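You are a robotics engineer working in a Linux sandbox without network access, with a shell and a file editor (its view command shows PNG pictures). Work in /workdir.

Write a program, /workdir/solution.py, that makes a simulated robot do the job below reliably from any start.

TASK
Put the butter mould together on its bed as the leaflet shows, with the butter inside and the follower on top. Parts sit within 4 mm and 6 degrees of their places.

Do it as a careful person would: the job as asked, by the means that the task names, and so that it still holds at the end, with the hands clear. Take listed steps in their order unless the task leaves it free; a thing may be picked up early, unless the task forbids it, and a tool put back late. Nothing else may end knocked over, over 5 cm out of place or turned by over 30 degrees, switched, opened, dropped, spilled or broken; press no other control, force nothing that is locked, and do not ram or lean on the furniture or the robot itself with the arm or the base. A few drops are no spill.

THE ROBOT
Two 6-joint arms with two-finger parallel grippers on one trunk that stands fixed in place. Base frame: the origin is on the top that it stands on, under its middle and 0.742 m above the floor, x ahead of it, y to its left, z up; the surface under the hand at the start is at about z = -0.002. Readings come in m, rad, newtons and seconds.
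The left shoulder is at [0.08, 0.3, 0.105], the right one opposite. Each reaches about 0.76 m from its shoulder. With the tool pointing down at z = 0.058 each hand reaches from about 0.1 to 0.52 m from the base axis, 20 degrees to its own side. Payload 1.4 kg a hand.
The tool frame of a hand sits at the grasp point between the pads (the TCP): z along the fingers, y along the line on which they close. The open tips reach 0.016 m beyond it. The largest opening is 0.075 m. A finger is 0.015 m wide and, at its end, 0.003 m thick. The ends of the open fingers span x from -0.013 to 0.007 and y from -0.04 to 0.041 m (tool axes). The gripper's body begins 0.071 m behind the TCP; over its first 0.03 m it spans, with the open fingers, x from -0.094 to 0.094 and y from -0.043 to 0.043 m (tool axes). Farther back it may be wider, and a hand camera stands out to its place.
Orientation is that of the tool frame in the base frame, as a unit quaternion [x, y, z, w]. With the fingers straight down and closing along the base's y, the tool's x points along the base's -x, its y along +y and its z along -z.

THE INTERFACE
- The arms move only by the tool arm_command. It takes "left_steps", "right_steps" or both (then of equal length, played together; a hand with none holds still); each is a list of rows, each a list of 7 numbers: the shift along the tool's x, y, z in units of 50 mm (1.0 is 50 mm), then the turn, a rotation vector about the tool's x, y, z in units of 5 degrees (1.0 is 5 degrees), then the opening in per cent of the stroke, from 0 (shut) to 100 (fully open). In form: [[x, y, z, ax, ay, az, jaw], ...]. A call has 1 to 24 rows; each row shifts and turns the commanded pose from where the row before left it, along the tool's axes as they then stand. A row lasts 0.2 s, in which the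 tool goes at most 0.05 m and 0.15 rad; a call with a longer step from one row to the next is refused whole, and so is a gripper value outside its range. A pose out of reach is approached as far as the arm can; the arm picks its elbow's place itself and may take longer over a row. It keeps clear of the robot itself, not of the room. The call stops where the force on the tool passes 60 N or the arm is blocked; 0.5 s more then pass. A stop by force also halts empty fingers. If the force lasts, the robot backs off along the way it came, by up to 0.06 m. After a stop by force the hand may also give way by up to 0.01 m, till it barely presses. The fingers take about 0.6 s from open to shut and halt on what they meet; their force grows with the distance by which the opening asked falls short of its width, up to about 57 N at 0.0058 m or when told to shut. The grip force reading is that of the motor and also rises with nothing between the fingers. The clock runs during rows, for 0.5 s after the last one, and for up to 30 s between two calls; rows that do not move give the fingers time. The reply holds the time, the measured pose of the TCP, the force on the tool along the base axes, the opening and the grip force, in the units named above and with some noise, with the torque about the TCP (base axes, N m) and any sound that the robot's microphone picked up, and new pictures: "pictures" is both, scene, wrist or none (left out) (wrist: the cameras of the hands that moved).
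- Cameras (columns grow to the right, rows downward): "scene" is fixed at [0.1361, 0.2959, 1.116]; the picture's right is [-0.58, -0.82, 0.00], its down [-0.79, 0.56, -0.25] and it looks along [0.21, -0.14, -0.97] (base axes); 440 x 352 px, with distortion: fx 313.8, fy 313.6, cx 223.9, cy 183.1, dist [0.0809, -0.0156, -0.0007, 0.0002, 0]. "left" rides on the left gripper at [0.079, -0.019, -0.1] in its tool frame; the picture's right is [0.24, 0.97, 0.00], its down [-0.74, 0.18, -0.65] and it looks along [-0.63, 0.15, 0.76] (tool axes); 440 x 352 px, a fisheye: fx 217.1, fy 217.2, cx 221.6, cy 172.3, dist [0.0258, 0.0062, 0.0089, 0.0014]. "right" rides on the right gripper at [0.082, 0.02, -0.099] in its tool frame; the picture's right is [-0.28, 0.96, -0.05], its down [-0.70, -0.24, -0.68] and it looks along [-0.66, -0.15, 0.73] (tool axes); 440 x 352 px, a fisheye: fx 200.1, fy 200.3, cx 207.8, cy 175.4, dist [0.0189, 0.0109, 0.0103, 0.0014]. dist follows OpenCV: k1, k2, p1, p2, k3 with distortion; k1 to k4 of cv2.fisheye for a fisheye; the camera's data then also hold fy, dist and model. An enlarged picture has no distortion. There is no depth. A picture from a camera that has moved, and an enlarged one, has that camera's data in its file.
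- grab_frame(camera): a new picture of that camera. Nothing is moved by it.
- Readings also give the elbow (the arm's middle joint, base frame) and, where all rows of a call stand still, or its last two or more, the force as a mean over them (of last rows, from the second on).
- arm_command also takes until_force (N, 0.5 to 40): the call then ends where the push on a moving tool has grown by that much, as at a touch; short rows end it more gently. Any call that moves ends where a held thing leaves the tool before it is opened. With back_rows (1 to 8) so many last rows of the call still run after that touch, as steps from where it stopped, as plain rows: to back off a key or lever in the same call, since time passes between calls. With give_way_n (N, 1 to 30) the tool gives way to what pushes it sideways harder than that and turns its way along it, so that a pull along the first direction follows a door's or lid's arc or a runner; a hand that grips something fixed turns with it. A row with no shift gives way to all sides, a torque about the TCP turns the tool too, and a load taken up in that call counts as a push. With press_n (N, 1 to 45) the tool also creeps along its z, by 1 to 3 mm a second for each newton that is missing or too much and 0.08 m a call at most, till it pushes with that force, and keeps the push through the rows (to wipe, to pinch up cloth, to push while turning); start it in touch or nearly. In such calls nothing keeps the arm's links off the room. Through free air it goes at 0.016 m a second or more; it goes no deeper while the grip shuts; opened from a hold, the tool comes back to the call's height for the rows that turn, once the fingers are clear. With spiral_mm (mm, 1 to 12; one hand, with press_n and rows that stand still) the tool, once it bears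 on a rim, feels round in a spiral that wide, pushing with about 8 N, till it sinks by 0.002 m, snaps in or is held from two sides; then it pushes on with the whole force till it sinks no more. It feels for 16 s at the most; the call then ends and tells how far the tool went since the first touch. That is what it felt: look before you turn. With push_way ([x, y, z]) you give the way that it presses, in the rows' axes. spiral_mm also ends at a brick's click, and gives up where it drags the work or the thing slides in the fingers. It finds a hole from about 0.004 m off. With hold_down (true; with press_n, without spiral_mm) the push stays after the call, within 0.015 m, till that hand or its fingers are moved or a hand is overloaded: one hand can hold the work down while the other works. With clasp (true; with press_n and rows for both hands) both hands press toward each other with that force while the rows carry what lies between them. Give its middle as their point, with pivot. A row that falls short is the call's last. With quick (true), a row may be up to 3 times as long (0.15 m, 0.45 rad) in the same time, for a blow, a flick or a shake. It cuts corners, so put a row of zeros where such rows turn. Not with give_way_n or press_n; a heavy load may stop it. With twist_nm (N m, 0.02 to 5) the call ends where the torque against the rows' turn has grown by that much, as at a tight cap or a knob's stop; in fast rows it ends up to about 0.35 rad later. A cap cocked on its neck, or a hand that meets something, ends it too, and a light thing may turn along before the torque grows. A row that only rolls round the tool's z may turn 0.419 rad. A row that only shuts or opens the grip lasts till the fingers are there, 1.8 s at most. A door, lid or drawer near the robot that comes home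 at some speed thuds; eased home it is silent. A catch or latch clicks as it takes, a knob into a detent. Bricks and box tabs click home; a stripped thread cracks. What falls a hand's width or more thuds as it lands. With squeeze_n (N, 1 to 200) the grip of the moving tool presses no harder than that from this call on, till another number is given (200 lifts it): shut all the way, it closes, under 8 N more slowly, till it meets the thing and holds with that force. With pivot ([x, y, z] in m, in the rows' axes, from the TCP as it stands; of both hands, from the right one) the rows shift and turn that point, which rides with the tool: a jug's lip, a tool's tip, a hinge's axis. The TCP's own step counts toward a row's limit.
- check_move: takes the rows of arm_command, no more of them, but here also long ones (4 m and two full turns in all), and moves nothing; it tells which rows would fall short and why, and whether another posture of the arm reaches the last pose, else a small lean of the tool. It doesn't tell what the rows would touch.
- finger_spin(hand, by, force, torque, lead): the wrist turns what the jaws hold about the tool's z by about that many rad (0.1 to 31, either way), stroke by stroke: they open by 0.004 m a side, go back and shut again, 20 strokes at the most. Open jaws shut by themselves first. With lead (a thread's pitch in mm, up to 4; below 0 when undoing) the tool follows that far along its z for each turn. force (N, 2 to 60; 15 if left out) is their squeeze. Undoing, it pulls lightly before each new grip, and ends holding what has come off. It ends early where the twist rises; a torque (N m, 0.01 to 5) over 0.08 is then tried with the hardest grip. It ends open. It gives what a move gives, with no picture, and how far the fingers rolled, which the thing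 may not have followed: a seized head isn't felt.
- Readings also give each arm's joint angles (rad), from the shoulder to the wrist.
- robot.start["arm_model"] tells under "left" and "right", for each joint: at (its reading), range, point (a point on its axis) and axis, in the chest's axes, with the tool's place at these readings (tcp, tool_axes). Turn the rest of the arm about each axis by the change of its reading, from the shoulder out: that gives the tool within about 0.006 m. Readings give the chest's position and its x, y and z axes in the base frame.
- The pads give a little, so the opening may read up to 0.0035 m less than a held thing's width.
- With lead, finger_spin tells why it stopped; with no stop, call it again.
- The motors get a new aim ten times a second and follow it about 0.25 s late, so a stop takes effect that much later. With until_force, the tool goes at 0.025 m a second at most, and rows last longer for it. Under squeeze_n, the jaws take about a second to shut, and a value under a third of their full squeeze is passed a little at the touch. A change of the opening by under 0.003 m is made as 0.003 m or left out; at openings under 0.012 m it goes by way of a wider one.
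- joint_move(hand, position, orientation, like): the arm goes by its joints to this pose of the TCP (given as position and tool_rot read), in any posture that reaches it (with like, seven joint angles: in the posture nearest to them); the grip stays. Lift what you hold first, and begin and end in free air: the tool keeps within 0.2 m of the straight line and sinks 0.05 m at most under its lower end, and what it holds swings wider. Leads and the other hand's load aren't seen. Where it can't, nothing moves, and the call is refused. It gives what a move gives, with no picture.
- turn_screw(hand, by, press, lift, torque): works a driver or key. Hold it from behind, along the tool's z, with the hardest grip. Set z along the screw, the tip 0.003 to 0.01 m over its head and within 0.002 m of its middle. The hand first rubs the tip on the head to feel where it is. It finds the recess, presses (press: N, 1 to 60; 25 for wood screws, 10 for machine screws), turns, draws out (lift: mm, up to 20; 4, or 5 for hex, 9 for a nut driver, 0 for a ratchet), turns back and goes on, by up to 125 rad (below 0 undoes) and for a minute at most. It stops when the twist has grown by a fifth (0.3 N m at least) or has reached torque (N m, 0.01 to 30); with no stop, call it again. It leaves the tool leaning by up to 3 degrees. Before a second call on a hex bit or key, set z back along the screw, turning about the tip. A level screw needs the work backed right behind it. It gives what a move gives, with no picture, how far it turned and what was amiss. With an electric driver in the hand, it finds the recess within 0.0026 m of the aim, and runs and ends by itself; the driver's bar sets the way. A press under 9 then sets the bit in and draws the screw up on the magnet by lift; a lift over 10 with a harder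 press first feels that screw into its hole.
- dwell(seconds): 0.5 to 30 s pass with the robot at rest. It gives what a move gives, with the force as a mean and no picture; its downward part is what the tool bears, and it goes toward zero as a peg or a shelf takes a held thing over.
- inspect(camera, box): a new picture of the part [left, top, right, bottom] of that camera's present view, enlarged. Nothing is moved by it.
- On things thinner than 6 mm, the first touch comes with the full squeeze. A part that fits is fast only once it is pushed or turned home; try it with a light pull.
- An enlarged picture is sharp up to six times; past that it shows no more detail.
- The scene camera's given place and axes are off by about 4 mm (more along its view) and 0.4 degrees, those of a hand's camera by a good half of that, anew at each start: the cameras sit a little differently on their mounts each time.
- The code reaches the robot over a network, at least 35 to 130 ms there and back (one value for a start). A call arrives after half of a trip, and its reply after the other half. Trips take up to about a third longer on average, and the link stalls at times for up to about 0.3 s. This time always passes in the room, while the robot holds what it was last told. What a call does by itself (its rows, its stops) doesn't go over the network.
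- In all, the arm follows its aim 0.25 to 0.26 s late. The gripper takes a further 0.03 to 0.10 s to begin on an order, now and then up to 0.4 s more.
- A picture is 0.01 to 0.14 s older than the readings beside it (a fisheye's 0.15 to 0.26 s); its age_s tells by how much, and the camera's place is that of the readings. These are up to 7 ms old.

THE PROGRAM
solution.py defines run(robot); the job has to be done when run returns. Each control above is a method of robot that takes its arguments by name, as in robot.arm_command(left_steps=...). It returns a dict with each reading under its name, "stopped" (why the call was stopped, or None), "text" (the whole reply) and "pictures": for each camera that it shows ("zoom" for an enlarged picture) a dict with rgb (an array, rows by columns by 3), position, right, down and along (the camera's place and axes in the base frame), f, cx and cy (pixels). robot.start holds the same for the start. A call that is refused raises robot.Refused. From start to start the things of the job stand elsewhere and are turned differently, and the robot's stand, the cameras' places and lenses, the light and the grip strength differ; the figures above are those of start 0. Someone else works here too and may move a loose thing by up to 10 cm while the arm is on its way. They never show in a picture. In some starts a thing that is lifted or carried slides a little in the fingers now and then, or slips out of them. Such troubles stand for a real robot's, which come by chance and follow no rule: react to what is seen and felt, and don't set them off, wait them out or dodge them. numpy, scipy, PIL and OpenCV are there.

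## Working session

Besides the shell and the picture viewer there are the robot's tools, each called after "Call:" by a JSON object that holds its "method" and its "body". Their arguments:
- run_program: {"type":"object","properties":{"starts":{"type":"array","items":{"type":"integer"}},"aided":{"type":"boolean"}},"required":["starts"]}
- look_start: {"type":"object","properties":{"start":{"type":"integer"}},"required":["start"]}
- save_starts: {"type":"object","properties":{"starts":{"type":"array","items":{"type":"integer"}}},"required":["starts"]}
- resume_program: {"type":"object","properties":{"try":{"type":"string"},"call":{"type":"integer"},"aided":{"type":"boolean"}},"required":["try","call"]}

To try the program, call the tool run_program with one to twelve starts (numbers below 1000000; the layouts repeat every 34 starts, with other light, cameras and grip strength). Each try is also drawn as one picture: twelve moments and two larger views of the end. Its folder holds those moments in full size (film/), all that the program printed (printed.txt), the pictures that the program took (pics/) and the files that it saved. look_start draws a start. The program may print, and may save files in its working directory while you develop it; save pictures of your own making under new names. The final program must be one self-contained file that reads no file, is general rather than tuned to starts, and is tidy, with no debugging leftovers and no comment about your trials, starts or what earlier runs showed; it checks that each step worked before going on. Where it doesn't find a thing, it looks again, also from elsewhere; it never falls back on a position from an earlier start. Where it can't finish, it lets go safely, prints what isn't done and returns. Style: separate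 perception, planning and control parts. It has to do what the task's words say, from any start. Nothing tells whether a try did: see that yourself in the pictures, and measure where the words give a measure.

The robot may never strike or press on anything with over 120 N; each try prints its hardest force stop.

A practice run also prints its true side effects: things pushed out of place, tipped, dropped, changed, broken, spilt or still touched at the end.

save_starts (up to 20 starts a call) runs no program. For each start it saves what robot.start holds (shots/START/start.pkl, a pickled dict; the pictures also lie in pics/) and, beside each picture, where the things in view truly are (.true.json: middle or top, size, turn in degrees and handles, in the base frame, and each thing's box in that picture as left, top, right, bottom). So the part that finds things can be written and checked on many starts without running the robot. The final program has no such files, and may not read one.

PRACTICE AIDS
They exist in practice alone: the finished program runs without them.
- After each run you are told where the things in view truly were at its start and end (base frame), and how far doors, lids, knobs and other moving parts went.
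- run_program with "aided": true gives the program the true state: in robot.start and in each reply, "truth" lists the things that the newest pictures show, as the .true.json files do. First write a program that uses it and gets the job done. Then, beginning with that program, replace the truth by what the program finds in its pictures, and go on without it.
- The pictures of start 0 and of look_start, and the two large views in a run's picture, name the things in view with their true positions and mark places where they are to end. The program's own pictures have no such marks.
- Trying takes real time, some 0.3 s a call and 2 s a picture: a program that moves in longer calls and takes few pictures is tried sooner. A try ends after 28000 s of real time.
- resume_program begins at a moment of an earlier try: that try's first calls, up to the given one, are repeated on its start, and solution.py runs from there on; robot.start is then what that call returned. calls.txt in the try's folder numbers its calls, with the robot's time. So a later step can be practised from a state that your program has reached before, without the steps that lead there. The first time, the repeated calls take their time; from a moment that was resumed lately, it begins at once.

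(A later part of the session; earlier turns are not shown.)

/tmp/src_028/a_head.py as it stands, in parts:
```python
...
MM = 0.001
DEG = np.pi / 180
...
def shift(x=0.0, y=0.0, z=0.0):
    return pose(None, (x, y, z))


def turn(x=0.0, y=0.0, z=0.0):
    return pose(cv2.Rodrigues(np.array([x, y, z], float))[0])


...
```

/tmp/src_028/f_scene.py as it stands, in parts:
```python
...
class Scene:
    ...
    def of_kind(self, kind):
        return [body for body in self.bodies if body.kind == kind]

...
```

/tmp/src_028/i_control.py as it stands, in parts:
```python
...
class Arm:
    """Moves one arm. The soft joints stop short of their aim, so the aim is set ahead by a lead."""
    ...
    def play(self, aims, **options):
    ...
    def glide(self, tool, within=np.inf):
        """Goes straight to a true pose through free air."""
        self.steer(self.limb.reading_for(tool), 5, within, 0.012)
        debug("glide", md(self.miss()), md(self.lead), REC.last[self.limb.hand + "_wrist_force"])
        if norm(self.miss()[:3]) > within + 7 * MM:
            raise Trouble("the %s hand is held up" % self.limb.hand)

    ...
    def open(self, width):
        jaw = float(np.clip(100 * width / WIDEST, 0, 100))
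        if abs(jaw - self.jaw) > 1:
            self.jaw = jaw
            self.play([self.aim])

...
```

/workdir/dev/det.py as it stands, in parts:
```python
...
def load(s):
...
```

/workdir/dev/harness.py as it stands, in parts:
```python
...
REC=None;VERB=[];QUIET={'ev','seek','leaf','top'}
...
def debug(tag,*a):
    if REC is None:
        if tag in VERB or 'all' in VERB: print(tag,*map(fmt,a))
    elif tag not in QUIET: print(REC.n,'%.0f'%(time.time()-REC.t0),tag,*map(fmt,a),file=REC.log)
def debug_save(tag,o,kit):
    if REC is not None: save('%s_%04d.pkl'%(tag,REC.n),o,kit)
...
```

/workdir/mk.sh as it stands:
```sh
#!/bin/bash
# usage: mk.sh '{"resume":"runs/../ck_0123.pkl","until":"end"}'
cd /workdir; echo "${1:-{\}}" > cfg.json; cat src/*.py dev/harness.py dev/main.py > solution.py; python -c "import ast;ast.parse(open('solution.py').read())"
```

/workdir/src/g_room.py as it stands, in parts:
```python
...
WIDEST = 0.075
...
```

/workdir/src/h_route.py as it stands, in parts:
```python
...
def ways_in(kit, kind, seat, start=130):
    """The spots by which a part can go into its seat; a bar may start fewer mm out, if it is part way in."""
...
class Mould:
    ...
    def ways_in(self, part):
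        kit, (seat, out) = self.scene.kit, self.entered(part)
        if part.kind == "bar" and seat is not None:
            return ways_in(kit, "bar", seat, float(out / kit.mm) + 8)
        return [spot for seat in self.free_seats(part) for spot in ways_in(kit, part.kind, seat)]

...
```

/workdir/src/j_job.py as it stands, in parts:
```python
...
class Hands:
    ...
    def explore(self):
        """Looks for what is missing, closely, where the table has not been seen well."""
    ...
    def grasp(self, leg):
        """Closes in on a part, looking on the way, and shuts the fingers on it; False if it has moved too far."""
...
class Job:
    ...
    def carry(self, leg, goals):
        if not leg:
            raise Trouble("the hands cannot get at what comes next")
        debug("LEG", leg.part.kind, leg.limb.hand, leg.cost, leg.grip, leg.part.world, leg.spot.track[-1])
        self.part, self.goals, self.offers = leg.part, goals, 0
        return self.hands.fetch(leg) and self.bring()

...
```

```bash
cd /workdir && rm -rf runs/038*/pics; grep -h -E "SQ|FAIL|Error" runs/038_start*/log.txt | cut -d' ' -f4- | cut -c1-260
```

```text
200 0.70 70.0: 0.0 0.0 0.0 0.0 0.0 0.0 up 0.0 0.0
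200 1.10 70.0: 0.0 0.0 0.0 0.0 0.0 0.0 up 0.0 0.0
200 1.40 70.0: 0.0 0.0 0.0 0.0 0.0 0.0 up 0.0 0.0
200 1.70 70.0: 0.0 0.0 0.0 0.0 0.0 0.0 up 0.0 0.0
200 2.00 70.0: 3.0 2.9 3.1 3.0 2.9 3.1 up -3.1 -2.9
200 2.40 70.0: 3.0 2.9 3.1 3.0 2.9 3.1 up -3.1 -2.9
200 2.80 70.0: 3.0 2.9 3.1 3.0 2.9 3.1 up -3.1 -2.9
200 3.20 70.0: 3.0 2.9 3.1 3.0 2.9 3.1 up -3.1 -2.9
200 3.60 70.0: 3.9 4.2 3.9 4.0 4.0 3.9 up -3.9 -4.0
200 4.20 70.0: 3.9 4.2 3.9 4.0 4.0 3.9 up -3.9 -4.0
200 5 70.0: 5.0 5.1 4.8 5.1 5.0 5.0 up -5.0 -5.0
200 6.50 70.0: 5.9 6.1 6.0 5.9 6.1 6.0 up -7.0 -6.0
4 0.70 70.0: 0.0 0.0 0.0 0.0 0.0 0.0 up 0.0 0.0
4 1.10 70.0: 0.0 0.0 0.0 0.0 0.0 0.0 up 0.0 0.0
4 1.40 70.0: 3.0 2.9 1.1 3.1 2.8 3.1 up 0.0 0.0
4 1.70 70.0: 3.0 2.9 3.1 3.0 2.9 1.1 up 0.0 0.0
4 2.00 70.0: 1.1 2.8 3.1 3.1 0.0 0.0 up -2.0 -3.1
4 2.40 70.0: 3.0 2.9 3.1 3.0 2.9 4.2 up -3.1 -3.1
4 2.80 70.0: 3.0 4.0 4.0 3.0 3.1 3.9 up -3.0 -3.1
4 3.20 70.0: 3.0 2.9 4.2 2.8 3.1 3.1 up -3.1 -3.1
4 3.60 70.0: 3.0 2.9 3.1 3.0 2.9 3.1 up -4.0 -3.9
4 4.20 70.0: 5.9 6.0 6.1 3.4 5.8 3.0 up -3.9 -4.2
4 5 69.8: 6.1 5.9 6.0 5.7 4.2 5.7 up -4.8 -5.1
4 6.50 70.0: 6.8 5.8 6.8 5.8 5.9 6.1 up -6.1 -6.8
1 69.8: 1.20/54.7/0 2.40/36.7/0 3.60/18.7/0 4.70/0.0/41 5.90/0.0/41 7.00/0.0/41 8.20/0.0/42 9.30/0.0/41 10.50/0.0/41 11.70/0.0/41 12.80/0.0/42 14.00/0.0/41 15.10/0.0/41 16.30/0.0/41
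1 68.2: 1.60/47.2/0 2.80/29.2/0 4.00/11.2/0 5.10/0.0/6 6.30/0.0/7 7.40/0.0/7 8.60/0.0/6 9.70/0.0/7 10.90/0.0/7 12.00/0.0/7 13.20/0.0/6 14.30/0.0/6 15.50/0.0/6 16.70/0.0/7
2 70.4: 1.20/52.4/0 2.40/37.3/0 3.60/19.3/0 4.70/0.0/26 5.80/0.0/27 7.00/0.0/27 8.10/0.0/27 9.30/0.0/26 10.40/0.0/26 11.60/0.0/26 12.80/0.0/27 13.90/0.0/26 15.10/0.0/26 16.20/0.0/27
2 68.2: 1.30/52.6/0 2.50/35.3/0 3.60/17.3/0 4.80/0.0/4 5.90/0.0/4 7.10/0.0/4 8.20/0.0/4 9.40/0.0/4 10.50/0.0/4 11.70/0.0/4 12.80/0.0/5 14.00/0.0/4 15.10/0.0/4 16.30/0.0/4
4 69.7: 1.30/57.8/0 2.40/41.9/0 3.60/24.7/0 4.70/2.7/0 5.90/0.0/45 7.00/0.0/46 8.20/0.0/45 9.30/0.0/45 10.50/0.0/46 11.60/0.0/45 12.80/0.0/45 13.90/0.0/46 15.10/0.0/46 16.30/0.0/45
4 68.9: 1.30/54.0/0 2.40/36.0/0 3.60/18.0/0 4.70/0.2/0 5.90/0.2/0 7.00/0.2/0 8.20/0.2/0 9.30/0.2/0 10.50/0.2/0 11.60/0.2/0 12.80/0.2/0 13.90/0.2/0 15.10/0.2/0 16.20/0.2/0
7 69.5: 1.40/51.5/0 2.50/34.2/0 3.70/18.5/0 4.80/0.0/46 6.00/0.0/45 7.10/0.0/45 8.30/0.0/46 9.40/0.0/45 10.60/0.0/46 11.70/0.0/45 12.90/0.0/45 14.00/0.0/46 15.20/0.0/45 16.30/0.0/46
7 69.5: 0.70/59.9/0 1.90/41.9/0 3.00/23.9/0 4.20/6.8/0 5.40/0.0/0 6.50/0.0/0 7.70/0.0/0 8.80/0.0/0 9.90/0.0/0 11.10/0.0/0 12.20/0.0/0 13.40/0.0/0 14.60/0.0/0 15.70/0.0/0
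```

```bash
cd /workdir && grep -h -E "SQ|FAIL|Error" runs/035_start*/log.txt | cut -d' ' -f4- | cut -c1-700
```

```text
| LEFT | LEFT | 5.8>6.6/5.3 5.5 | LEFT | LEFT | 8.0>9.2/5.1 5.5 | LEFT | 8.0>9.0/5.3 4.8 | LEFT | LEFT | LEFT | LEFT | 14.4>14.6/1.0 LEFT | 16.0>16.9/7.0 6.4 | 14.4>14.6/0.9 LEFT | LEFT | 14.9>14.6/1.1 LEFT | 0.1 | 0.1 | 0.1 | 0.0 | 0.1 | 0.0 | 0.0 | 0.5 | 0.1 | 0.2 | 0.1 | 0.1 | 0.1
| 1.6>2.3/5.4 5.4 | 0.3>0.3/1.0 2.4>1.5/3.1 3.4>2.6/5.7 5.5 | -3.4>-3.4/0.8 LEFT | 3.4>2.6/6.4 6.8 | 2.2>1.5/3.4 LEFT | 1.9>1.5/3.3 LEFT | 0.7>1.8/4.4 4.7 | 1.9>1.5/3.0 LEFT | LEFT | 6.1>5.8/0.7 8.4>7.9/6.0 6.2 | 7.0>6.7/3.0 LEFT | LEFT | LEFT | 6.9>6.7/2.9 LEFT | 7.6>7.9/6.5 6.0 | 7.9>7.3/4.1 4.1 | 5.8>7.6/3.9 3.7 | 8.0>7.6/6.2 4.9 | 5.6>5.5/0.9 LEFT | 8.5>7.6/4.0 4.7 | LEFT | 7.7>7.0/3.6 LEFT | 7.8>7.6/3.7 LEFT | 6.3>6.4/1.2 8.3>7.6/4.9 3.9 | 6.4>6.4/1.4 8.3>7.6/5.2 4.7 | LEFT | 7.6>7.3/4.1 3.2 | 8.4>7.6/4.1 3.5 | 8.8>8.2/6.8 6.8 | 6.3>6.1/1.4 LEFT
| 1.6>1.5/2.6 LEFT | LEFT | LEFT | 0.3>0.6/0.8 2.5>2.0/3.2 LEFT | 2.2>1.8/4.0 4.3 | LEFT | 6.8>6.3/3.3 LEFT | 8.0>7.1/4.9 5.5 | LEFT | 6.1>6.2/2.1 LEFT | LEFT | LEFT | 5.2>6.9/5.2 4.8 | LEFT | 5.3>5.3/0.7 LEFT | 7.9>7.4/6.6 6.3 | 5.8>6.9/5.7 5.4 | 11.1>10.8/0.7 13.4>12.6/6.9 6.3 | LEFT | 14.6>14.4/1.1 LEFT | 0.0 | 0.0 | 0.0 | 0.1 | 0.1 | 0.1 | 0.1 | 0.1 | 0.1 | 0.1
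```

```bash
cd /workdir && cat > dev/h_sq.py <<'EOF'
H=job.hands;S=job.scene
while not S.of_kind('butter'): H.explore()
p=S.of_kind('butter')[0];leg=job.planner.carry(p,job.mould.ways_in(p));arm=H.arms[leg.limb];w=leg.width;h=leg.limb.hand
class Done(Exception): pass
def st(): return '%.1f/%.1f'%((w-leg.limb.stance.opening)/MM,REC.last[h+'_finger_force'])
def go(x,n=2,**k):
    arm.jaw=float(min(100,100*x*MM/WIDEST));arm.play([arm.aim]*n,**k)
def trial(sq):
    j0=arm.jaw;T=leg.limb.tool
    go(74,squeeze_n=200)
    for d,s,N in ((2,3,10),(2,5,10),(2,12,10),(3,3,10),(3,5,10),(3,12,10),(4,5,6)):
        x=round(w/MM-d);o=[]
        for k in range(N):
          try:
            go(x+14,1);o.append('|')
            arm.glide(T@shift(y=.001*(-1)**k)@turn(z=1.*DEG*(-1)**(k//2)))
            go(x+s,1)
            go(x,2)
            o.append(st())
          except Trouble: o.append('LEFT')
        debug('SQ',w/MM-x,s,*o)
    arm.jaw=j0;arm.play([arm.aim])
    raise Done
arm.shut=trial
try:
    while not H.grasp(leg): leg=job.planner.carry(p,job.mould.ways_in(p))
except Done: pass
EOF
./mk.sh '{"hook":"h_sq.py","steps":0}'
```

```text
(no output)
```

Call:
{"method": "run_program", "body": {"starts": [365,343,351], "aided": true}}

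```text
start 365: the program ran to its end; ended at 344 s after 334 calls; force stops 0; side effects: bm butter broken; picture: runs/039_start365/film.png
truly, at the start (base frame, m): long mould side middle [0.456, 0.035, 0.035], turned -116.0 degrees; short mould end middle [0.426, 0.108, 0.031], turned 64.0 degrees; tie bar middle [0.283, -0.215, 0.01], turned 168.0 degrees; brass pin middle [0.265, -0.014, 0.005], turned 18.0 degrees; long mould side middle [0.499, 0.015, 0.035], turned -116.0 degrees; short mould end middle [0.38, 0.013, 0.031], turned 62.0 degrees; tie bar middle [0.182, -0.117, 0.01], turned 98.0 degrees; brass pin middle [0.108, 0.068, 0.005], turned -114.0 degrees; butter pat middle [0.499, 0.297, 0.028], turned -18.0 degrees; knobbed follower middle [0.247, 0.438, 0.024], turned 114.0 degrees; marble slab middle [0.452, 0.282, 0.002], turned -121.0 degrees; buttermilk jug middle [0.343, -0.508, 0.103], turned 119.0 degrees; board holder middle [0.451, 0.038, 0.007], turned -116.0 degrees; butter mould leaflet middle [0.778, 0.26, 0.128], turned -115.0 degrees; pin holder middle [0.165, 0.009, 0.014], turned -152.0 degrees
truly, at the end (base frame, m): long mould side middle [0.456, 0.035, 0.035], turned -116.0 degrees; short mould end middle [0.426, 0.108, 0.031], turned 64.0 degrees; tie bar middle [0.283, -0.215, 0.01], turned 168.0 degrees; brass pin middle [0.265, -0.014, 0.005], turned 18.0 degrees; long mould side middle [0.499, 0.015, 0.035], turned -116.0 degrees; short mould end middle [0.38, 0.013, 0.031], turned 62.0 degrees; tie bar middle [0.182, -0.117, 0.01], turned 98.0 degrees; brass pin middle [0.108, 0.068, 0.005], turned -114.0 degrees; butter pat middle [0.498, 0.297, 0.028], turned -20.0 degrees; buttermilk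 jug middle [0.343, -0.508, 0.103], turned 119.0 degrees; marble slab middle [0.452, 0.282, 0.002], turned -121.0 degrees; pin holder middle [0.165, 0.009, 0.014], turned -152.0 degrees; board holder middle [0.451, 0.038, 0.007], turned -116.0 degrees
Not in place: side, end, bar, pin, butter, follower.

start 343: the program ran to its end; ended at 336 s after 331 calls; force stops 0; side effects: none; picture: runs/039_start343/film.png
truly, at the start (base frame, m): long mould side middle [0.465, 0.093, 0.032], turned -98.0 degrees; short mould end middle [0.409, 0.159, 0.028], turned -98.0 degrees; tie bar middle [0.395, -0.252, 0.005], turned -83.0 degrees; brass pin middle [0.397, -0.158, -0.001], turned 79.0 degrees; long mould side middle [0.518, 0.086, 0.032], turned -98.0 degrees; short mould end middle [0.393, 0.044, 0.028], turned 82.0 degrees; tie bar middle [0.422, -0.079, 0.005], turned 75.0 degrees; brass pin middle [0.249, -0.069, -0.001], turned 73.0 degrees; butter pat middle [0.448, 0.305, 0.024], turned -100.0 degrees; knobbed follower middle [0.308, 0.368, 0.02], turned -72.0 degrees; marble slab middle [0.427, 0.369, -0.004], turned -100.0 degrees; buttermilk jug middle [0.542, -0.431, 0.097], turned 55.0 degrees; board holder middle [0.459, 0.094, 0.002], turned -98.0 degrees; butter mould leaflet middle [0.722, 0.387, 0.123], turned -99.0 degrees; pin holder middle [0.123, -0.028, 0.015], turned -104.0 degrees
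truly, at the end (base frame, m): long mould side middle [0.465, 0.093, 0.032], turned -98.0 degrees; short mould end middle [0.409, 0.159, 0.028], turned -98.0 degrees; tie bar middle [0.395, -0.252, 0.005], turned -83.0 degrees; brass pin middle [0.397, -0.158, -0.001], turned 79.0 degrees; long mould side middle [0.518, 0.086, 0.032], turned -98.0 degrees; short mould end middle [0.393, 0.044, 0.028], turned 82.0 degrees; tie bar middle [0.422, -0.079, 0.005], turned 75.0 degrees; brass pin middle [0.249, -0.069, -0.001], turned 73.0 degrees; butter pat middle [0.449, 0.319, 0.024], turned -102.0 degrees; knobbed follower middle [0.308, 0.368, 0.02], turned -72.0 degrees; marble slab middle [0.426, 0.369, -0.004], turned -100.0 degrees; buttermilk jug middle [0.542, -0.431, 0.097], turned 55.0 degrees; pin holder middle [0.123, -0.028, 0.015], turned -104.0 degrees
Not in place: side, end, bar, pin, butter, follower.

start 351: the program ran to its end; ended at 351 s after 325 calls; force stops 0; side effects: bm butter broken; picture: runs/039_start351/film.png
truly, at the start (base frame, m): long mould side middle [0.521, 0.177, 0.032], turned -128.0 degrees; short mould end middle [0.505, 0.259, 0.028], turned 52.0 degrees; tie bar middle [0.352, -0.094, 0.006], turned -118.0 degrees; brass pin middle [0.169, 0.279, 0.001], turned 116.0 degrees; long mould side middle [0.56, 0.147, 0.032], turned -128.0 degrees; short mould end middle [0.438, 0.171, 0.028], turned 52.0 degrees; tie bar middle [0.387, 0.029, 0.006], turned 32.0 degrees; brass pin middle [0.282, 0.107, 0.001], turned 67.0 degrees; butter pat middle [0.322, 0.521, 0.017], turned 50.0 degrees; knobbed follower middle [0.585, 0.494, 0.025], turned -177.0 degrees; buttermilk jug middle [0.408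, -0.434, 0.099], turned 22.0 degrees; board holder middle [0.516, 0.181, 0.003], turned -128.0 degrees; marble slab middle [0.496, 0.438, -0.002], turned -90.0 degrees; pin holder middle [0.182, 0.119, 0.016], turned -88.0 degrees; butter mould leaflet middle [0.822, 0.452, 0.136], turned -117.0 degrees
truly, at the end (base frame, m): long mould side middle [0.521, 0.177, 0.032], turned -128.0 degrees; short mould end middle [0.505, 0.259, 0.028], turned 52.0 degrees; tie bar middle [0.352, -0.094, 0.006], turned -118.0 degrees; brass pin middle [0.169, 0.279, 0.001], turned 116.0 degrees; long mould side middle [0.56, 0.147, 0.032], turned -128.0 degrees; short mould end middle [0.438, 0.171, 0.028], turned 52.0 degrees; tie bar middle [0.387, 0.029, 0.006], turned 32.0 degrees; brass pin middle [0.282, 0.107, 0.001], turned 67.0 degrees; butter pat middle [0.322, 0.52, 0.017], turned 49.0 degrees; knobbed follower middle [0.585, 0.494, 0.025], turned -177.0 degrees; buttermilk jug middle [0.408, -0.434, 0.099], turned 22.0 degrees; marble slab middle [0.496, 0.438, -0.002], turned -90.0 degrees; board holder middle [0.516, 0.181, 0.003], turned -128.0 degrees; pin holder middle [0.182, 0.119, 0.016], turned -88.0 degrees
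Not in place: side, end, bar, pin, butter, follower.
```

```bash
cd /workdir && rm -rf runs/039*/pics; grep -h SQ runs/039_start*/log.txt | sed 's/ | /|/g' | cut -d' ' -f4- | cut -c1-520
```

```text
1.64 3|LEFT|2.5/5.6|LEFT|2.6/5.8|LEFT|2.6/6.6|2.3/4.6|2.3/5.0|LEFT|2.2/4.2
1.64 5|LEFT|2.5/5.5|LEFT|LEFT|LEFT|LEFT|LEFT|LEFT|LEFT|2.3/5.4
1.64 12|LEFT|2.5/5.6|LEFT|LEFT|LEFT|2.5/5.0|2.5/5.0|2.3/5.2|LEFT|1.4/2.8
2.64 3|LEFT|3.1/8.9|LEFT|3.1/8.3|LEFT|3.1/8.5|LEFT|3.1/7.8|3.1/10.2|LEFT
2.64 5|2.0/5.0|2.2/4.9|LEFT|LEFT|2.0/5.7|2.2/4.8|LEFT|2.2/4.3|LEFT|LEFT
2.64 12|2.2/4.5|2.2/4.4|LEFT|2.0/4.9|2.0/6.2|2.2/4.6|LEFT|2.0/4.8|2.0/5.5|2.2/4.9
3.64 5|LEFT|LEFT|LEFT|3.0/5.7|LEFT|3.0/5.1
2.15 3|1.6/2.9|1.9/3.8|LEFT|1.9/3.0|LEFT|LEFT|LEFT|1.9/3.5|LEFT|1.6/2.6
2.15 5|2.7/5.5|1.9/3.6|LEFT|2.7/6.2|LEFT|1.9/3.9|LEFT|1.9/3.2|LEFT|1.9/3.4
2.15 12|LEFT|LEFT|LEFT|LEFT|1.9/3.7|LEFT|LEFT|1.9/3.9|LEFT|LEFT
3.15 3|LEFT|3.0/6.6|3.3/0.1|3.3/0.3|3.0/0.3|3.0/0.6|3.0/0.3|2.7/0.1|3.0/0.0|3.0/0.0
3.15 5|3.0/0.0|3.0/0.2|3.0/0.0|3.0/0.3|3.0/0.0|3.0/0.1|3.0/0.0|3.0/0.2|3.0/0.1|3.0/0.5
3.15 12|3.0/0.0|3.0/0.1|3.0/0.0|3.0/0.0|3.0/0.1|3.0/0.1|3.0/0.0|3.0/0.1|3.0/0.0|3.0/0.1
4.15 5|3.9/0.0|3.9/0.2|3.9/0.0|3.9/0.0|3.9/0.1|3.9/0.0
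1.82 3|2.6/5.4|2.7/5.0|2.6/5.3|2.7/5.8|LEFT|1.7/0.1|1.7/0.0|1.7/0.0|1.7/0.0|1.7/0.2
1.82 5|1.7/0.0|1.7/0.1|1.7/0.0|1.7/0.0|1.7/0.1|1.7/0.3|1.7/0.0|1.7/0.2|1.7/0.0|1.7/0.1
1.82 12|1.7/0.0|1.7/0.1|1.7/0.1|1.7/0.1|1.7/0.1|1.7/0.0|1.7/0.1|1.7/0.1|1.7/0.2|1.7/0.0
2.82 3|2.6/0.0|2.6/0.0|2.6/0.1|2.6/0.0|2.6/0.0|2.6/0.2|2.6/0.0|2.6/0.1|2.6/0.0|2.6/0.1
2.82 5|2.6/0.1|2.6/0.1|2.6/0.0|2.6/0.0|2.6/0.1|2.6/0.0|2.6/0.1|2.6/0.0|2.6/0.0|2.6/0.2
2.82 12|2.6/0.1|2.6/0.0|2.6/0.1|2.6/0.0|2.6/0.3|2.6/0.0|2.6/0.0|2.6/0.0|2.6/0.0|2.6/0.0
3.82 5|3.6/0.1|3.6/0.0|3.6/0.1|3.6/0.1|3.6/0.0|3.6/0.2
```

```bash
cd /workdir && grep -h STOPPED runs/039_start*/log.txt | cut -d' ' -f4- | sort | uniq -c; head -5 runs/039_start365/calls.txt | cut -c1-200; sed -n 60,72p runs/039_start365/calls.txt | cut -c1-200; for f in runs/02[4-8]_start*/log.txt runs/030_start*/log.txt; do awk -v f=$f '/LEG/{k=$4} /PUSH|SHOVE|TROUBLE/{k=""} / shut /&&k=="butter"{s=s" "$4"/"$5} / END /{sc=$10} END{if(s)printf "%s w=%.1f %s\n", substr(f,6,12), 53*sc, s}' $f; done
```

```text
      5 stopped in row 1 (left hand): the held thing left the tool; the commanded pose is now the measured one
     47 stopped in row 2 (left hand): the held thing left the tool; the commanded pose is now the measured one
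1 4.4 s arm_command
2 4.4 s inspect
3 9.8 s arm_command
4 11.0 s arm_command
5 11.1 s inspect
60 62.8 s arm_command
61 63.8 s arm_command
62 64.7 s arm_command
63 65.7 s arm_command
64 66.7 s arm_command
65 67.7 s arm_command
66 68.6 s arm_command
67 69.4 s arm_command
68 70.4 s arm_command
69 71.4 s arm_command
70 72.3 s arm_command
71 73.3 s arm_command
72 74.3 s arm_command
025_start345 w=53.5  51.80/4.30 51.00/6.50 51.80/4.60 50.80/7.60
025_start347 w=50.3  48.00/4.90 0.00/45.20 42.60/7.60
026_start354 w=56.7  54.60/3.00 54.60/3.50
026_start357 w=56.2  51.40/9.00
027_start349 w=50.3  51.60/3.80 50.60/3.60
027_start351 w=53.0  47.30/8.30
027_start352 w=50.3  48.80/3.00
027_start355 w=49.3  47.20/4.40
027_start359 w=48.8  46.90/4.90
028_start360 w=54.1  51.50/4.80
028_start361 w=53.0  50.80/4.70
028_start362 w=50.9  54.00/6.70 52.10/5.50 47.90/6.30
028_start367 w=57.2  57.30/6.70 55.00/3.80
028_start368 w=49.3  47.50/4.30
028_start369 w=48.8  46.90/4.70
028_start371 w=51.9  49.70/2.80
030_start341 w=55.7  53.40/4.60
030_start343 w=55.7  47.70/8.30
030_start352 w=50.3  48.60/4.20
030_start356 w=51.9  49.90/3.30
030_start358 w=53.5  51.40/4.50
030_start364 w=49.8  46.70/6.50
030_start365 w=50.9  42.50/7.60
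```

```bash
cd /workdir && cat > dev/h_sq.py <<'EOF'
H=job.hands;S=job.scene
while not S.of_kind('butter'): H.explore()
p=S.of_kind('butter')[0];leg=job.planner.carry(p,job.mould.ways_in(p));arm=H.arms[leg.limb];w=leg.width;h=leg.limb.hand
class Done(Exception): pass
def trial(sq):
    job.leg=leg;debug_save('ck',job,S.kit)
    r=REC.check_move(**{h+'_steps':[[0,0,0,0,0,0,90]]});debug('SQ',list(r),r['text'][:300])
    r=REC.grab_frame(camera='scene');debug('SQ',list(r),r['text'][:300])
    r=REC.inspect(camera=h,box=[100,100,200,180]);debug('SQ',list(r),r['text'][:300])
    arm.jaw=0;arm.play([arm.aim],squeeze_n=4);debug('SQ',REC.last['text'].replace('\n',' ; '))
    raise Done
arm.shut=trial
import pickle
Arm.__getstate__=lambda s:{k:v for k,v in s.__dict__.items() if k!='shut'}
try:
    while not H.grasp(leg): leg=job.planner.carry(p,job.mould.ways_in(p))
except Done: pass
EOF
./mk.sh '{"hook":"h_sq.py","steps":0}'
```

```text
(no output)
```

Call:
{"method": "run_program", "body": {"starts": [351], "aided": true}}

```text
start 351: the program ran to its end; ended at 76 s after 64 calls; force stops 0; side effects: none; picture: runs/040_start351/film.png
truly, at the start (base frame, m): long mould side middle [0.521, 0.177, 0.032], turned -128.0 degrees; short mould end middle [0.505, 0.259, 0.028], turned 52.0 degrees; tie bar middle [0.352, -0.094, 0.006], turned -118.0 degrees; brass pin middle [0.169, 0.279, 0.001], turned 116.0 degrees; long mould side middle [0.56, 0.147, 0.032], turned -128.0 degrees; short mould end middle [0.438, 0.171, 0.028], turned 52.0 degrees; tie bar middle [0.387, 0.029, 0.006], turned 32.0 degrees; brass pin middle [0.282, 0.107, 0.001], turned 67.0 degrees; butter pat middle [0.322, 0.521, 0.017], turned 50.0 degrees; knobbed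 follower middle [0.585, 0.494, 0.025], turned -177.0 degrees; buttermilk jug middle [0.408, -0.434, 0.099], turned 22.0 degrees; board holder middle [0.516, 0.181, 0.003], turned -128.0 degrees; marble slab middle [0.496, 0.438, -0.002], turned -90.0 degrees; pin holder middle [0.182, 0.119, 0.016], turned -88.0 degrees; butter mould leaflet middle [0.822, 0.452, 0.136], turned -117.0 degrees
truly, at the end (base frame, m): long mould side middle [0.521, 0.177, 0.032], turned -128.0 degrees; short mould end middle [0.505, 0.259, 0.028], turned 52.0 degrees; tie bar middle [0.352, -0.094, 0.006], turned -118.0 degrees; brass pin middle [0.169, 0.279, 0.001], turned 116.0 degrees; long mould side middle [0.56, 0.147, 0.032], turned -128.0 degrees; short mould end middle [0.438, 0.171, 0.028], turned 52.0 degrees; tie bar middle [0.387, 0.029, 0.006], turned 32.0 degrees; brass pin middle [0.282, 0.107, 0.001], turned 67.0 degrees; butter pat middle [0.322, 0.522, 0.017], turned 50.0 degrees; knobbed follower middle [0.585, 0.494, 0.025], turned -177.0 degrees; buttermilk jug middle [0.408, -0.434, 0.099], turned 22.0 degrees; marble slab middle [0.496, 0.438, -0.002], turned -90.0 degrees; board holder middle [0.516, 0.181, 0.003], turned -128.0 degrees; pin holder middle [0.182, 0.119, 0.016], turned -88.0 degrees
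Not in place: side, end, bar, pin, butter, follower.
```

```bash
cd /workdir && rm -rf runs/040*/pics; grep -h -E "SQ|FAIL|Error" runs/040_start*/log.txt | cut -c1-1200; ls runs/040_start351/ck*; tail -16 runs/040_start351/calls.txt | head -9
```

```text
51 89 SQ [stopped text every row is in reach truth pictures] every row is in reach
52 90 SQ [stopped text taken truth pictures] taken
53 90 SQ [stopped text 3.51 times; it has an f, cx and cy of its own truth pictures] 3.51 times; it has an f, cx and cy of its own
54 92 SQ time: 60.6 ; left_position: [0.3217, 0.5195, 0.0356] ; left_tool_rot: [-0.459, 0.884, 0.039, 0.076] ; left_wrist_force: [-0.4, -0.3, 1.7] ; left_mean force: [-0.4, -0.05, 0.35] ; left_torque: [-0.03, -0.04, 0.02] ; left_grip_width: 0.0516 ; left_finger_force: 3.0 ; left_joint angles: [-0.709, 0.321, 0.0, 1.794, 0.859, 1.613, 0.246] ; left_elbow: [0.1379, 0.367, 0.3561] ; right_position: [0.251, -0.0709, 0.3851] ; right_tool_rot: [0.377, 0.831, 0.409, -0.026] ; right_wrist_force: [0.6, -1.3, -1.0] ; right_mean force: [0.15, -0.07, -0.23] ; right_torque: [-0.01, -0.03, 0.04] ; right_grip_width: 0.0751 ; right_finger_force: 0.1 ; right_joint angles: [0.45, -0.197, 0.0, 1.25, 1.403, 1.03, 1.497] ; right_elbow: [0.0311, -0.3139, 0.3639] ; left joints allow a turn about the tool's z of: [2.443, -1.745] ; chest position: [-0.0001, 0.0001, 0.105] ; chest axes: [[1.0, 0.0, 0.0], [0.0, 1.0, 0.0], [0.0, 0.0, 1.0]]
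runs/040_start351/ck_0050.pkl
49 56.2 s inspect
50 57.9 s arm_command
51 58.0 s check_move
52 58.1 s grab_frame
53 58.2 s inspect
54 60.6 s arm_command
55 61.7 s arm_command
56 62.5 s arm_command
57 63.7 s arm_command
```

```bash
cd /workdir && cp dev/h_sq.py dev/h_pre.py && cat > dev/h_sq.py <<'EOF'
H=job.hands;leg=job.leg;arm=H.arms[leg.limb];w=leg.width;h=leg.limb.hand
def st(r): return ('L' if r['stopped'] else '')+'%.1f/%.1f'%((w-r[h+'_grip_width'])/MM,r[h+'_finger_force'])
def go(x,n=1,**k):
    t=REC.t;r=REC.arm_command(**{h+'_steps':[[0,0,0,0,0,0,float(min(100,100*x*MM/WIDEST))]]*n},**k);return st(r)+'@%.1f'%(r['time']-t)
go(70,squeeze_n=200)
for d,s,N in ((0,3,3),(1,3,6),(1,8,4),(2,3,8)):
    x=round(w/MM-d);o=[]
    for k in range(N):
        go(x+14);go(x+s);o+=['|',go(x),st(REC.dwell(seconds=.5)),go(x),st(REC.dwell(seconds=.5))]
    debug('SQ',w/MM-x,s,*o)
go(70);arm.jaw=100*70/75
EOF
./mk.sh '{"resume":"runs/040_start351/ck_0050.pkl","hook":"h_sq.py","steps":0}'
```

```text
(no output)
```

Call:
{"method": "resume_program", "body": {"try": "040_start351", "call": 50}}

```text
start 351: the program ran to its end; ended at 205 s after 138 calls; force stops 0; side effects: bm butter broken; picture: runs/041_start351/film.png
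truly, at the start (base frame, m): long mould side middle [0.521, 0.177, 0.032], turned -128.0 degrees; short mould end middle [0.505, 0.259, 0.028], turned 52.0 degrees; tie bar middle [0.352, -0.094, 0.006], turned -118.0 degrees; brass pin middle [0.169, 0.279, 0.001], turned 116.0 degrees; long mould side middle [0.56, 0.147, 0.032], turned -128.0 degrees; short mould end middle [0.438, 0.171, 0.028], turned 52.0 degrees; tie bar middle [0.387, 0.029, 0.006], turned 32.0 degrees; brass pin middle [0.282, 0.107, 0.001], turned 67.0 degrees; butter pat middle [0.322, 0.521, 0.017], turned 50.0 degrees; knobbed follower middle [0.585, 0.494, 0.025], turned -177.0 degrees; buttermilk jug middle [0.408, -0.434, 0.099], turned 22.0 degrees; board holder middle [0.516, 0.181, 0.003], turned -128.0 degrees; marble slab middle [0.496, 0.438, -0.002], turned -90.0 degrees; pin holder middle [0.182, 0.119, 0.016], turned -88.0 degrees; butter mould leaflet middle [0.822, 0.452, 0.136], turned -117.0 degrees
truly, at the end (base frame, m): long mould side middle [0.521, 0.177, 0.032], turned -128.0 degrees; short mould end middle [0.505, 0.259, 0.028], turned 52.0 degrees; tie bar middle [0.352, -0.094, 0.006], turned -118.0 degrees; brass pin middle [0.169, 0.279, 0.001], turned 116.0 degrees; long mould side middle [0.56, 0.147, 0.032], turned -128.0 degrees; short mould end middle [0.438, 0.171, 0.028], turned 52.0 degrees; tie bar middle [0.387, 0.029, 0.006], turned 32.0 degrees; brass pin middle [0.282, 0.107, 0.001], turned 67.0 degrees; butter pat middle [0.322, 0.522, 0.017], turned 50.0 degrees; knobbed follower middle [0.585, 0.494, 0.025], turned -177.0 degrees; buttermilk jug middle [0.408, -0.434, 0.099], turned 22.0 degrees; marble slab middle [0.496, 0.438,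 -0.002], turned -90.0 degrees; board holder middle [0.516, 0.181, 0.003], turned -128.0 degrees; pin holder middle [0.182, 0.119, 0.016], turned -88.0 degrees
Not in place: side, end, bar, pin, butter, follower.
```

```bash
cd /workdir && grep -h -E "SQ|FAIL|Error" runs/041_*/log.txt | sed 's/ | /|/g' | cut -d' ' -f4- | cut -c1-700
```

```text
0.15 3|0.0/0.8@1.3 0.0/0.1 0.0/0.6@0.8 0.0/0.3|0.0/0.0@1.3 0.0/0.6 0.0/0.0@0.8 0.0/0.3|0.0/0.2@1.3 0.0/0.1 0.0/0.1@0.8 0.0/0.0
1.15 3|2.6/4.6@0.8 2.3/5.2 2.6/4.9@0.8 2.6/4.9|1.2/2.0@0.8 1.2/1.8 1.2/1.6@0.8 1.2/1.7|0.9/1.8@1.3 0.9/1.1 0.9/1.4@0.8 0.9/1.1|2.3/5.1@0.8 2.3/4.4 2.3/4.4@0.8 2.3/4.6|1.2/2.2@1.4 1.2/1.8 1.2/1.6@0.8 1.2/1.4|0.9/1.7@0.8 0.9/1.4 0.9/1.5@0.8 0.9/1.2
1.15 8|2.3/5.2@0.8 2.3/4.7 2.3/4.9@0.8 2.3/5.0|1.2/1.3@0.8 1.2/2.0 1.2/1.5@0.8 1.2/2.0|0.9/1.3@0.8 0.9/1.3 0.9/1.5@0.8 0.9/1.5|1.2/0.0@1.7 1.2/0.0 1.2/0.0@0.9 1.2/0.0
2.15 3|2.1/0.0@0.8 2.1/0.1 2.1/0.0@0.8 2.1/0.1|2.1/0.1@1.3 2.1/0.1 2.1/0.3@0.8 2.1/0.2|2.1/0.0@1.3 2.1/0.1 2.1/0.1@0.8 2.1/0.1|2.1/0.0@1.3 2.1/0.0 2.1/0.0@0.8 2.1/0.1|2.1/0.1@0.9 2.1/0.1 2.1/0.1@0.8 2.1/0.1|2.1/0.0@1.3 2.1/0.0 2.1/0.0@0.8 2.1/0.1|2.1/0.1@1.4 2.1/0.0 2.1/0.0@0.9 2.1/0.1|2.1/0.1@1.3 2.1/0.1 2.1/0.0@0.8 2.1/0.0
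```

```bash
cd /workdir && cat > dev/h_sq.py <<'EOF'
H=job.hands;S=job.scene
while not S.of_kind('butter'): H.explore()
p=S.of_kind('butter')[0];leg=job.planner.carry(p,job.mould.ways_in(p));arm=H.arms[leg.limb];w=leg.width/MM;h=leg.limb.hand
class Done(Exception): pass
op=lambda: leg.limb.stance.opening/MM
F=lambda: REC.last[h+'_finger_force']
def st(): return '%.1f/%.0f'%(w-op(),F())
def go(x,n=2,**k):
    arm.jaw=float(min(100,100*x*MM/WIDEST));arm.play([arm.aim]*n,**k)
def trial(sq):
    global w
    j0=arm.jaw;T=leg.limb.tool
    for d,s,N in ((2.1,2,22),(2.1,4,22),(1.3,1,16),(1.3,3,16)):
        o=[]
        for k in range(N):
          try:
            o.append('|');go(w+16,1,squeeze_n=200)
            arm.glide(T@shift(y=.0012*(-1)**k)@turn(z=1.5*DEG*(-1)**(k//2)))
            go(w-d+12,3);o.append('%.1f>'%(w+12-op()))
            go(0,6,squeeze_n=s)
            if op()>w: o.append('again');go(0,4)
            a=op();b=st()
            go(a-.3,3)
            if abs(a-op())>.4: o.append(b)
            o.append(st())
            if w-op()>3.3 or F()<.7:
                go(w+10);go(0,10);w=op()+np.interp(F(),(0,2.8,4.6,8.7,20),(0,1.4,2.2,3.1,4));o.append('W%.1f'%w)
          except Trouble: o.append('LEFT')
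        debug('SQ',d,s,*o)
    arm.jaw=j0;arm.play([arm.aim])
    raise Done
arm.shut=trial
try:
    while not H.grasp(leg): leg=job.planner.carry(p,job.mould.ways_in(p))
except Done: pass
EOF
./mk.sh '{"hook":"h_sq.py","steps":0}'
```

```text
(no output)
```

Call:
{"method": "run_program", "body": {"starts": [365,343,351], "aided": true}}

```text
start 365: the program ran to its end; ended at 626 s after 456 calls; force stops 0; side effects: bm butter broken; picture: runs/042_start365/film.png
truly, at the start (base frame, m): long mould side middle [0.456, 0.035, 0.035], turned -116.0 degrees; short mould end middle [0.426, 0.108, 0.031], turned 64.0 degrees; tie bar middle [0.283, -0.215, 0.01], turned 168.0 degrees; brass pin middle [0.265, -0.014, 0.005], turned 18.0 degrees; long mould side middle [0.499, 0.015, 0.035], turned -116.0 degrees; short mould end middle [0.38, 0.013, 0.031], turned 62.0 degrees; tie bar middle [0.182, -0.117, 0.01], turned 98.0 degrees; brass pin middle [0.108, 0.068, 0.005], turned -114.0 degrees; butter pat middle [0.499, 0.297, 0.028], turned -18.0 degrees; knobbed follower middle [0.247, 0.438, 0.024], turned 114.0 degrees; marble slab middle [0.452, 0.282, 0.002], turned -121.0 degrees; buttermilk jug middle [0.343, -0.508, 0.103], turned 119.0 degrees; board holder middle [0.451, 0.038, 0.007], turned -116.0 degrees; butter mould leaflet middle [0.778, 0.26, 0.128], turned -115.0 degrees; pin holder middle [0.165, 0.009, 0.014], turned -152.0 degrees
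truly, at the end (base frame, m): long mould side middle [0.456, 0.035, 0.035], turned -116.0 degrees; short mould end middle [0.426, 0.108, 0.031], turned 64.0 degrees; tie bar middle [0.283, -0.215, 0.01], turned 168.0 degrees; brass pin middle [0.265, -0.014, 0.005], turned 18.0 degrees; long mould side middle [0.499, 0.015, 0.035], turned -116.0 degrees; short mould end middle [0.38, 0.013, 0.031], turned 62.0 degrees; tie bar middle [0.182, -0.117, 0.01], turned 98.0 degrees; brass pin middle [0.108, 0.068, 0.005], turned -114.0 degrees; butter pat middle [0.479, 0.304, 0.028], turned -17.0 degrees; buttermilk jug middle [0.343, -0.508, 0.103], turned 119.0 degrees; marble slab middle [0.452, 0.282, 0.002], turned -121.0 degrees; pin holder middle [0.165, 0.009, 0.014], turned -152.0 degrees; board holder middle [0.451, 0.038, 0.007], turned -116.0 degrees
Not in place: side, end, bar, pin, butter, follower.

start 343: the program ran to its end; ended at 639 s after 462 calls; force stops 0; side effects: bm butter broken; picture: runs/042_start343/film.png
truly, at the start (base frame, m): long mould side middle [0.465, 0.093, 0.032], turned -98.0 degrees; short mould end middle [0.409, 0.159, 0.028], turned -98.0 degrees; tie bar middle [0.395, -0.252, 0.005], turned -83.0 degrees; brass pin middle [0.397, -0.158, -0.001], turned 79.0 degrees; long mould side middle [0.518, 0.086, 0.032], turned -98.0 degrees; short mould end middle [0.393, 0.044, 0.028], turned 82.0 degrees; tie bar middle [0.422, -0.079, 0.005], turned 75.0 degrees; brass pin middle [0.249, -0.069, -0.001], turned 73.0 degrees; butter pat middle [0.448, 0.305, 0.024], turned -100.0 degrees; knobbed follower middle [0.308, 0.368, 0.02], turned -72.0 degrees; marble slab middle [0.427, 0.369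, -0.004], turned -100.0 degrees; buttermilk jug middle [0.542, -0.431, 0.097], turned 55.0 degrees; board holder middle [0.459, 0.094, 0.002], turned -98.0 degrees; butter mould leaflet middle [0.722, 0.387, 0.123], turned -99.0 degrees; pin holder middle [0.123, -0.028, 0.015], turned -104.0 degrees
truly, at the end (base frame, m): long mould side middle [0.465, 0.093, 0.032], turned -98.0 degrees; short mould end middle [0.409, 0.159, 0.028], turned -98.0 degrees; tie bar middle [0.395, -0.252, 0.005], turned -83.0 degrees; brass pin middle [0.397, -0.158, -0.001], turned 79.0 degrees; long mould side middle [0.518, 0.086, 0.032], turned -98.0 degrees; short mould end middle [0.393, 0.044, 0.028], turned 82.0 degrees; tie bar middle [0.422, -0.079, 0.005], turned 75.0 degrees; brass pin middle [0.249, -0.069, -0.001], turned 73.0 degrees; butter pat middle [0.454, 0.341, 0.024], turned -99.0 degrees; knobbed follower middle [0.308, 0.368, 0.02], turned -72.0 degrees; marble slab middle [0.427, 0.369, -0.004], turned -100.0 degrees; buttermilk jug middle [0.542, -0.431, 0.097], turned 55.0 degrees; pin holder middle [0.123, -0.028, 0.015], turned -104.0 degrees
Not in place: side, end, bar, pin, butter, follower.

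start 351: the program ran to its end; ended at 67 s after 53 calls; force stops 0; side effects: none; picture: runs/042_start351/film.png
truly, at the start (base frame, m): long mould side middle [0.521, 0.177, 0.032], turned -128.0 degrees; short mould end middle [0.505, 0.259, 0.028], turned 52.0 degrees; tie bar middle [0.352, -0.094, 0.006], turned -118.0 degrees; brass pin middle [0.169, 0.279, 0.001], turned 116.0 degrees; long mould side middle [0.56, 0.147, 0.032], turned -128.0 degrees; short mould end middle [0.438, 0.171, 0.028], turned 52.0 degrees; tie bar middle [0.387, 0.029, 0.006], turned 32.0 degrees; brass pin middle [0.282, 0.107, 0.001], turned 67.0 degrees; butter pat middle [0.322, 0.521, 0.017], turned 50.0 degrees; knobbed follower middle [0.585, 0.494, 0.025], turned -177.0 degrees; buttermilk jug middle [0.408, -0.434, 0.099], turned 22.0 degrees; board holder middle [0.516, 0.181, 0.003], turned -128.0 degrees; marble slab middle [0.496, 0.438, -0.002], turned -90.0 degrees; pin holder middle [0.182, 0.119, 0.016], turned -88.0 degrees; butter mould leaflet middle [0.822, 0.452, 0.136], turned -117.0 degrees
truly, at the end (base frame, m): long mould side middle [0.521, 0.177, 0.032], turned -128.0 degrees; short mould end middle [0.505, 0.259, 0.028], turned 52.0 degrees; tie bar middle [0.352, -0.094, 0.006], turned -118.0 degrees; brass pin middle [0.169, 0.279, 0.001], turned 116.0 degrees; long mould side middle [0.56, 0.147, 0.032], turned -128.0 degrees; short mould end middle [0.438, 0.171, 0.028], turned 52.0 degrees; tie bar middle [0.387, 0.029, 0.006], turned 32.0 degrees; brass pin middle [0.282, 0.107, 0.001], turned 67.0 degrees; butter pat middle [0.349, 0.611, 0.017], turned 51.0 degrees; knobbed follower middle [0.585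, 0.494, 0.025], turned -177.0 degrees; buttermilk jug middle [0.408, -0.434, 0.099], turned 22.0 degrees; marble slab middle [0.496, 0.438, -0.002], turned -90.0 degrees; board holder middle [0.516, 0.181, 0.003], turned -128.0 degrees; pin holder middle [0.182, 0.119, 0.016], turned -88.0 degrees
46 Trouble('the butter is not where it was')
Not in place: side, end, bar, pin, butter, follower.
```

```bash
cd /workdir && rm -rf runs/04[12]*/pics; grep -h -E "SQ|FAIL|Error" runs/042_start*/log.txt | sed 's/ | /|/g;s/> />/g' | cut -d' ' -f4- | cut -c1-520
```

```text
2.10 2|1.7>1.0/3|2.0>2.2/4|2.2>1.2/4|2.2>2.2/5|2.2>1.4/4|2.3>2.3/5|2.3>1.4/4|2.3>1.7/3|1.7>1.0/3|2.2>2.2/4|2.2>1.5/3|1.7>1.0/2|2.2>1.4/4|2.3>1.5/3|1.7>1.0/3|2.0>1.4/2|2.3>again -0.1/2|1.8>1.4/4|2.3>1.5/4|2.5>1.8/3|1.8>1.0/3|2.2>2.2/4
2.10 4|2.2>1.4/3|2.3>1.8/4|1.8>3.4/7 2.2/3|2.2>3.4/6 W55.0|2.7>1.6/4|2.5>1.9/4|1.9>1.4/3|2.4>1.9/3|1.7>0.9/4|1.9>6.5/16 5.6/3 W51.0|1.7>1.9/4|1.9>1.4/3|2.4>1.1/5|2.0>1.4/3|2.4>1.7/4|1.7>1.2/2|2.2>1.7/0 W47.3|1.9>2.3/3|2.3>2.7/4|1.7>3.1/6|2.2>1.4/4|2.3>3.5/0 W42.9
1.30 1|1.5>1.1/2|1.1>0.8/1|0.8>0.7/1|1.6>1.8/4|0.8>0.3/3|1.3>1.6/3|1.8>1.1/2|1.1>1.6/3|1.6>1.0/3|1.0>1.5/3|1.5>1.1/2|1.1>0.7/2|1.8>0.8/5|0.8>1.3/3|1.3>1.6/3|1.8>1.8/4
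1.30 3|0.8>0.3/2|1.5>1.6/4|1.8>1.9/4|1.0>2.3/7 1.9/0 W40.6|1.4>0.9/7|0.9>2.4/0 W37.7|1.7>2.7/0 W34.3|1.2>0.7/2|1.7>0.5/5|1.7>1.7/5|1.7>1.7/5|1.7>1.2/2|1.2>0.7/6 1.8/9|1.2>3.1/5|1.2>3.3/4 W33.4|0.8>2.7/6
Traceback (most recent call last):
2.10 2|1.8>2.0/4|2.1>1.7/3|1.8>1.3/2|2.3>1.8/3|1.8>1.1/3|2.1>2.4/4|2.3>1.8/3|1.8>1.5/2|2.3>1.7/4|1.6>1.1/3|2.1>1.7/3|1.6>1.3/2|2.3>1.7/3|1.6>2.0/4|2.0>1.5/3|2.5>1.8/3|2.0>1.1/4|2.1>2.4/4|2.3>2.7/0 W44.7|2.3>1.7/3|1.6>2.6/6|2.5>1.9/4
2.10 4|1.8>1.3/2|2.3>2.0/5|2.2>1.1/4|2.2>1.5/4|2.5>2.2/7|2.3>1.7/4|1.6>1.1/4|2.2>1.5/4|2.5>1.3/5|2.3>1.7/4|1.6>0.8/3|1.8>1.1/3|2.2>1.3/4|2.3>1.5/4|2.5>1.3/4|2.3>1.1/5|2.2>1.7/4|2.5>1.7/3|1.6>1.1/3|2.2>1.3/4|2.3>1.3/5|2.5>1.9/4
1.30 1|1.8>1.3/3|1.3>1.7/4|1.6>1.1/3|1.1>0.8/2|0.7>1.1/4|1.1>0.8/2|0.7>0.4/2|1.4>1.7/5|1.6>1.9/4|0.7>0.6/2|1.6>1.1/4|1.1>1.5/4|1.4>1.0/4|0.9>1.3/3|1.4>1.0/3|0.9>0.4/2
1.30 3|1.4>1.0/4|0.9>2.9/8 4.9/1 W40.4|1.5>1.9/4|1.8>1.3/3|1.3>1.9/3|1.8>1.3/2|1.5>1.5/5|1.5>1.0/3|0.9>2.8/7|1.6>1.3/2|1.3>1.5/4|1.5>1.0/2|0.9>2.8/7 3.3/0 W35.5|1.2>1.7/3|1.8>1.3/2|1.2>1.7/3
```

```bash
cd /workdir && python - <<'EOF'
import json
t=json.load(open('runs/042_start343/truth.json'))
print([x for x in t[0][1] if 'butter pat' in str(x)][:1])
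EOF
cat > dev/h_sq.py <<'EOF'
H=job.hands;S=job.scene
while not S.of_kind('butter'): H.explore()
p=S.of_kind('butter')[0];leg=job.planner.carry(p,job.mould.ways_in(p));arm=H.arms[leg.limb];w=leg.width/MM;h=leg.limb.hand
class Done(Exception): pass
op=lambda: leg.limb.stance.opening/MM
F=lambda: REC.last[h+'_finger_force']
def go(x,n=2,**k):
    arm.jaw=float(min(100,100*x*MM/WIDEST));arm.play([arm.aim]*n,**k)
def bz():
    t=[x for x in REC.grab_frame(camera=h)['truth'] if 'butter pat' in str(x)]
    return t[0]['middle'][2]/MM-leg.limb.stance.read[2,3]/MM if t else np.nan
def trial(sq):
    global w
    j0=arm.jaw;T=leg.limb.tool
    for d,s,N,lift in ((1.2,1,14,1),(1.6,1,30,0),(2.0,1,30,0)):
        o=[]
        for k in range(N):
          try:
            o.append('|');go(w+16,1,squeeze_n=200)
            U=T@shift(y=.0012*(-1)**k)@turn(z=1.5*DEG*(-1)**(k//2));arm.glide(U)
            go(w-d+12,3);o.append('%.1f>'%(w+12-op()))
            go(0,6,squeeze_n=s)
            if op()>w: o.append('again');go(0,4)
            a=op();f=F()
            go(a-.3,3)
            if abs(a-op())>.4: o.append('%.1f'%(w-a))
            o.append('%.1f/%.1f'%(w-op(),(f+F())/2))
            if w-op()>3.3 or F()<.5:
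                go(w+10);go(0,10);w=op()+np.interp(F(),(0,2.8,4.6,8.7,20),(0,1.4,2.2,3.1,4));o.append('W%.1f'%w)
            elif lift:
                z=bz();A=arm.aim;arm.play([shift(z=v)@A for v in (.005,.01,.04,.04,.01,.01,.04,.04,.012,.012)]);o.append('s%.0f'%(z-bz()));arm.glide(U)
          except Trouble: o.append('LEFT');go(75);arm.glide(U@shift(z=-.02))
        debug('SQ',d,s,*o)
    arm.jaw=j0;arm.play([arm.aim])
    raise Done
arm.shut=trial
try:
    while not H.grasp(leg): leg=job.planner.carry(p,job.mould.ways_in(p))
except Done: pass
EOF
./mk.sh '{"hook":"h_sq.py","steps":0}'
```

```text
[{'name': 'butter pat', 'centre': [0.448, 0.305, 0.024], 'size': [0.103, 0.056, 0.048], 'yaw': -100.0, 'tilt': 0, 'foot_top_z': [0.0, 0.048]}]
```

```bash
cd /workdir && sed -i "s/\['middle'\]/['centre']/" dev/h_sq.py && ./mk.sh '{"hook":"h_sq.py","steps":0}'
```

```text
(no output)
```

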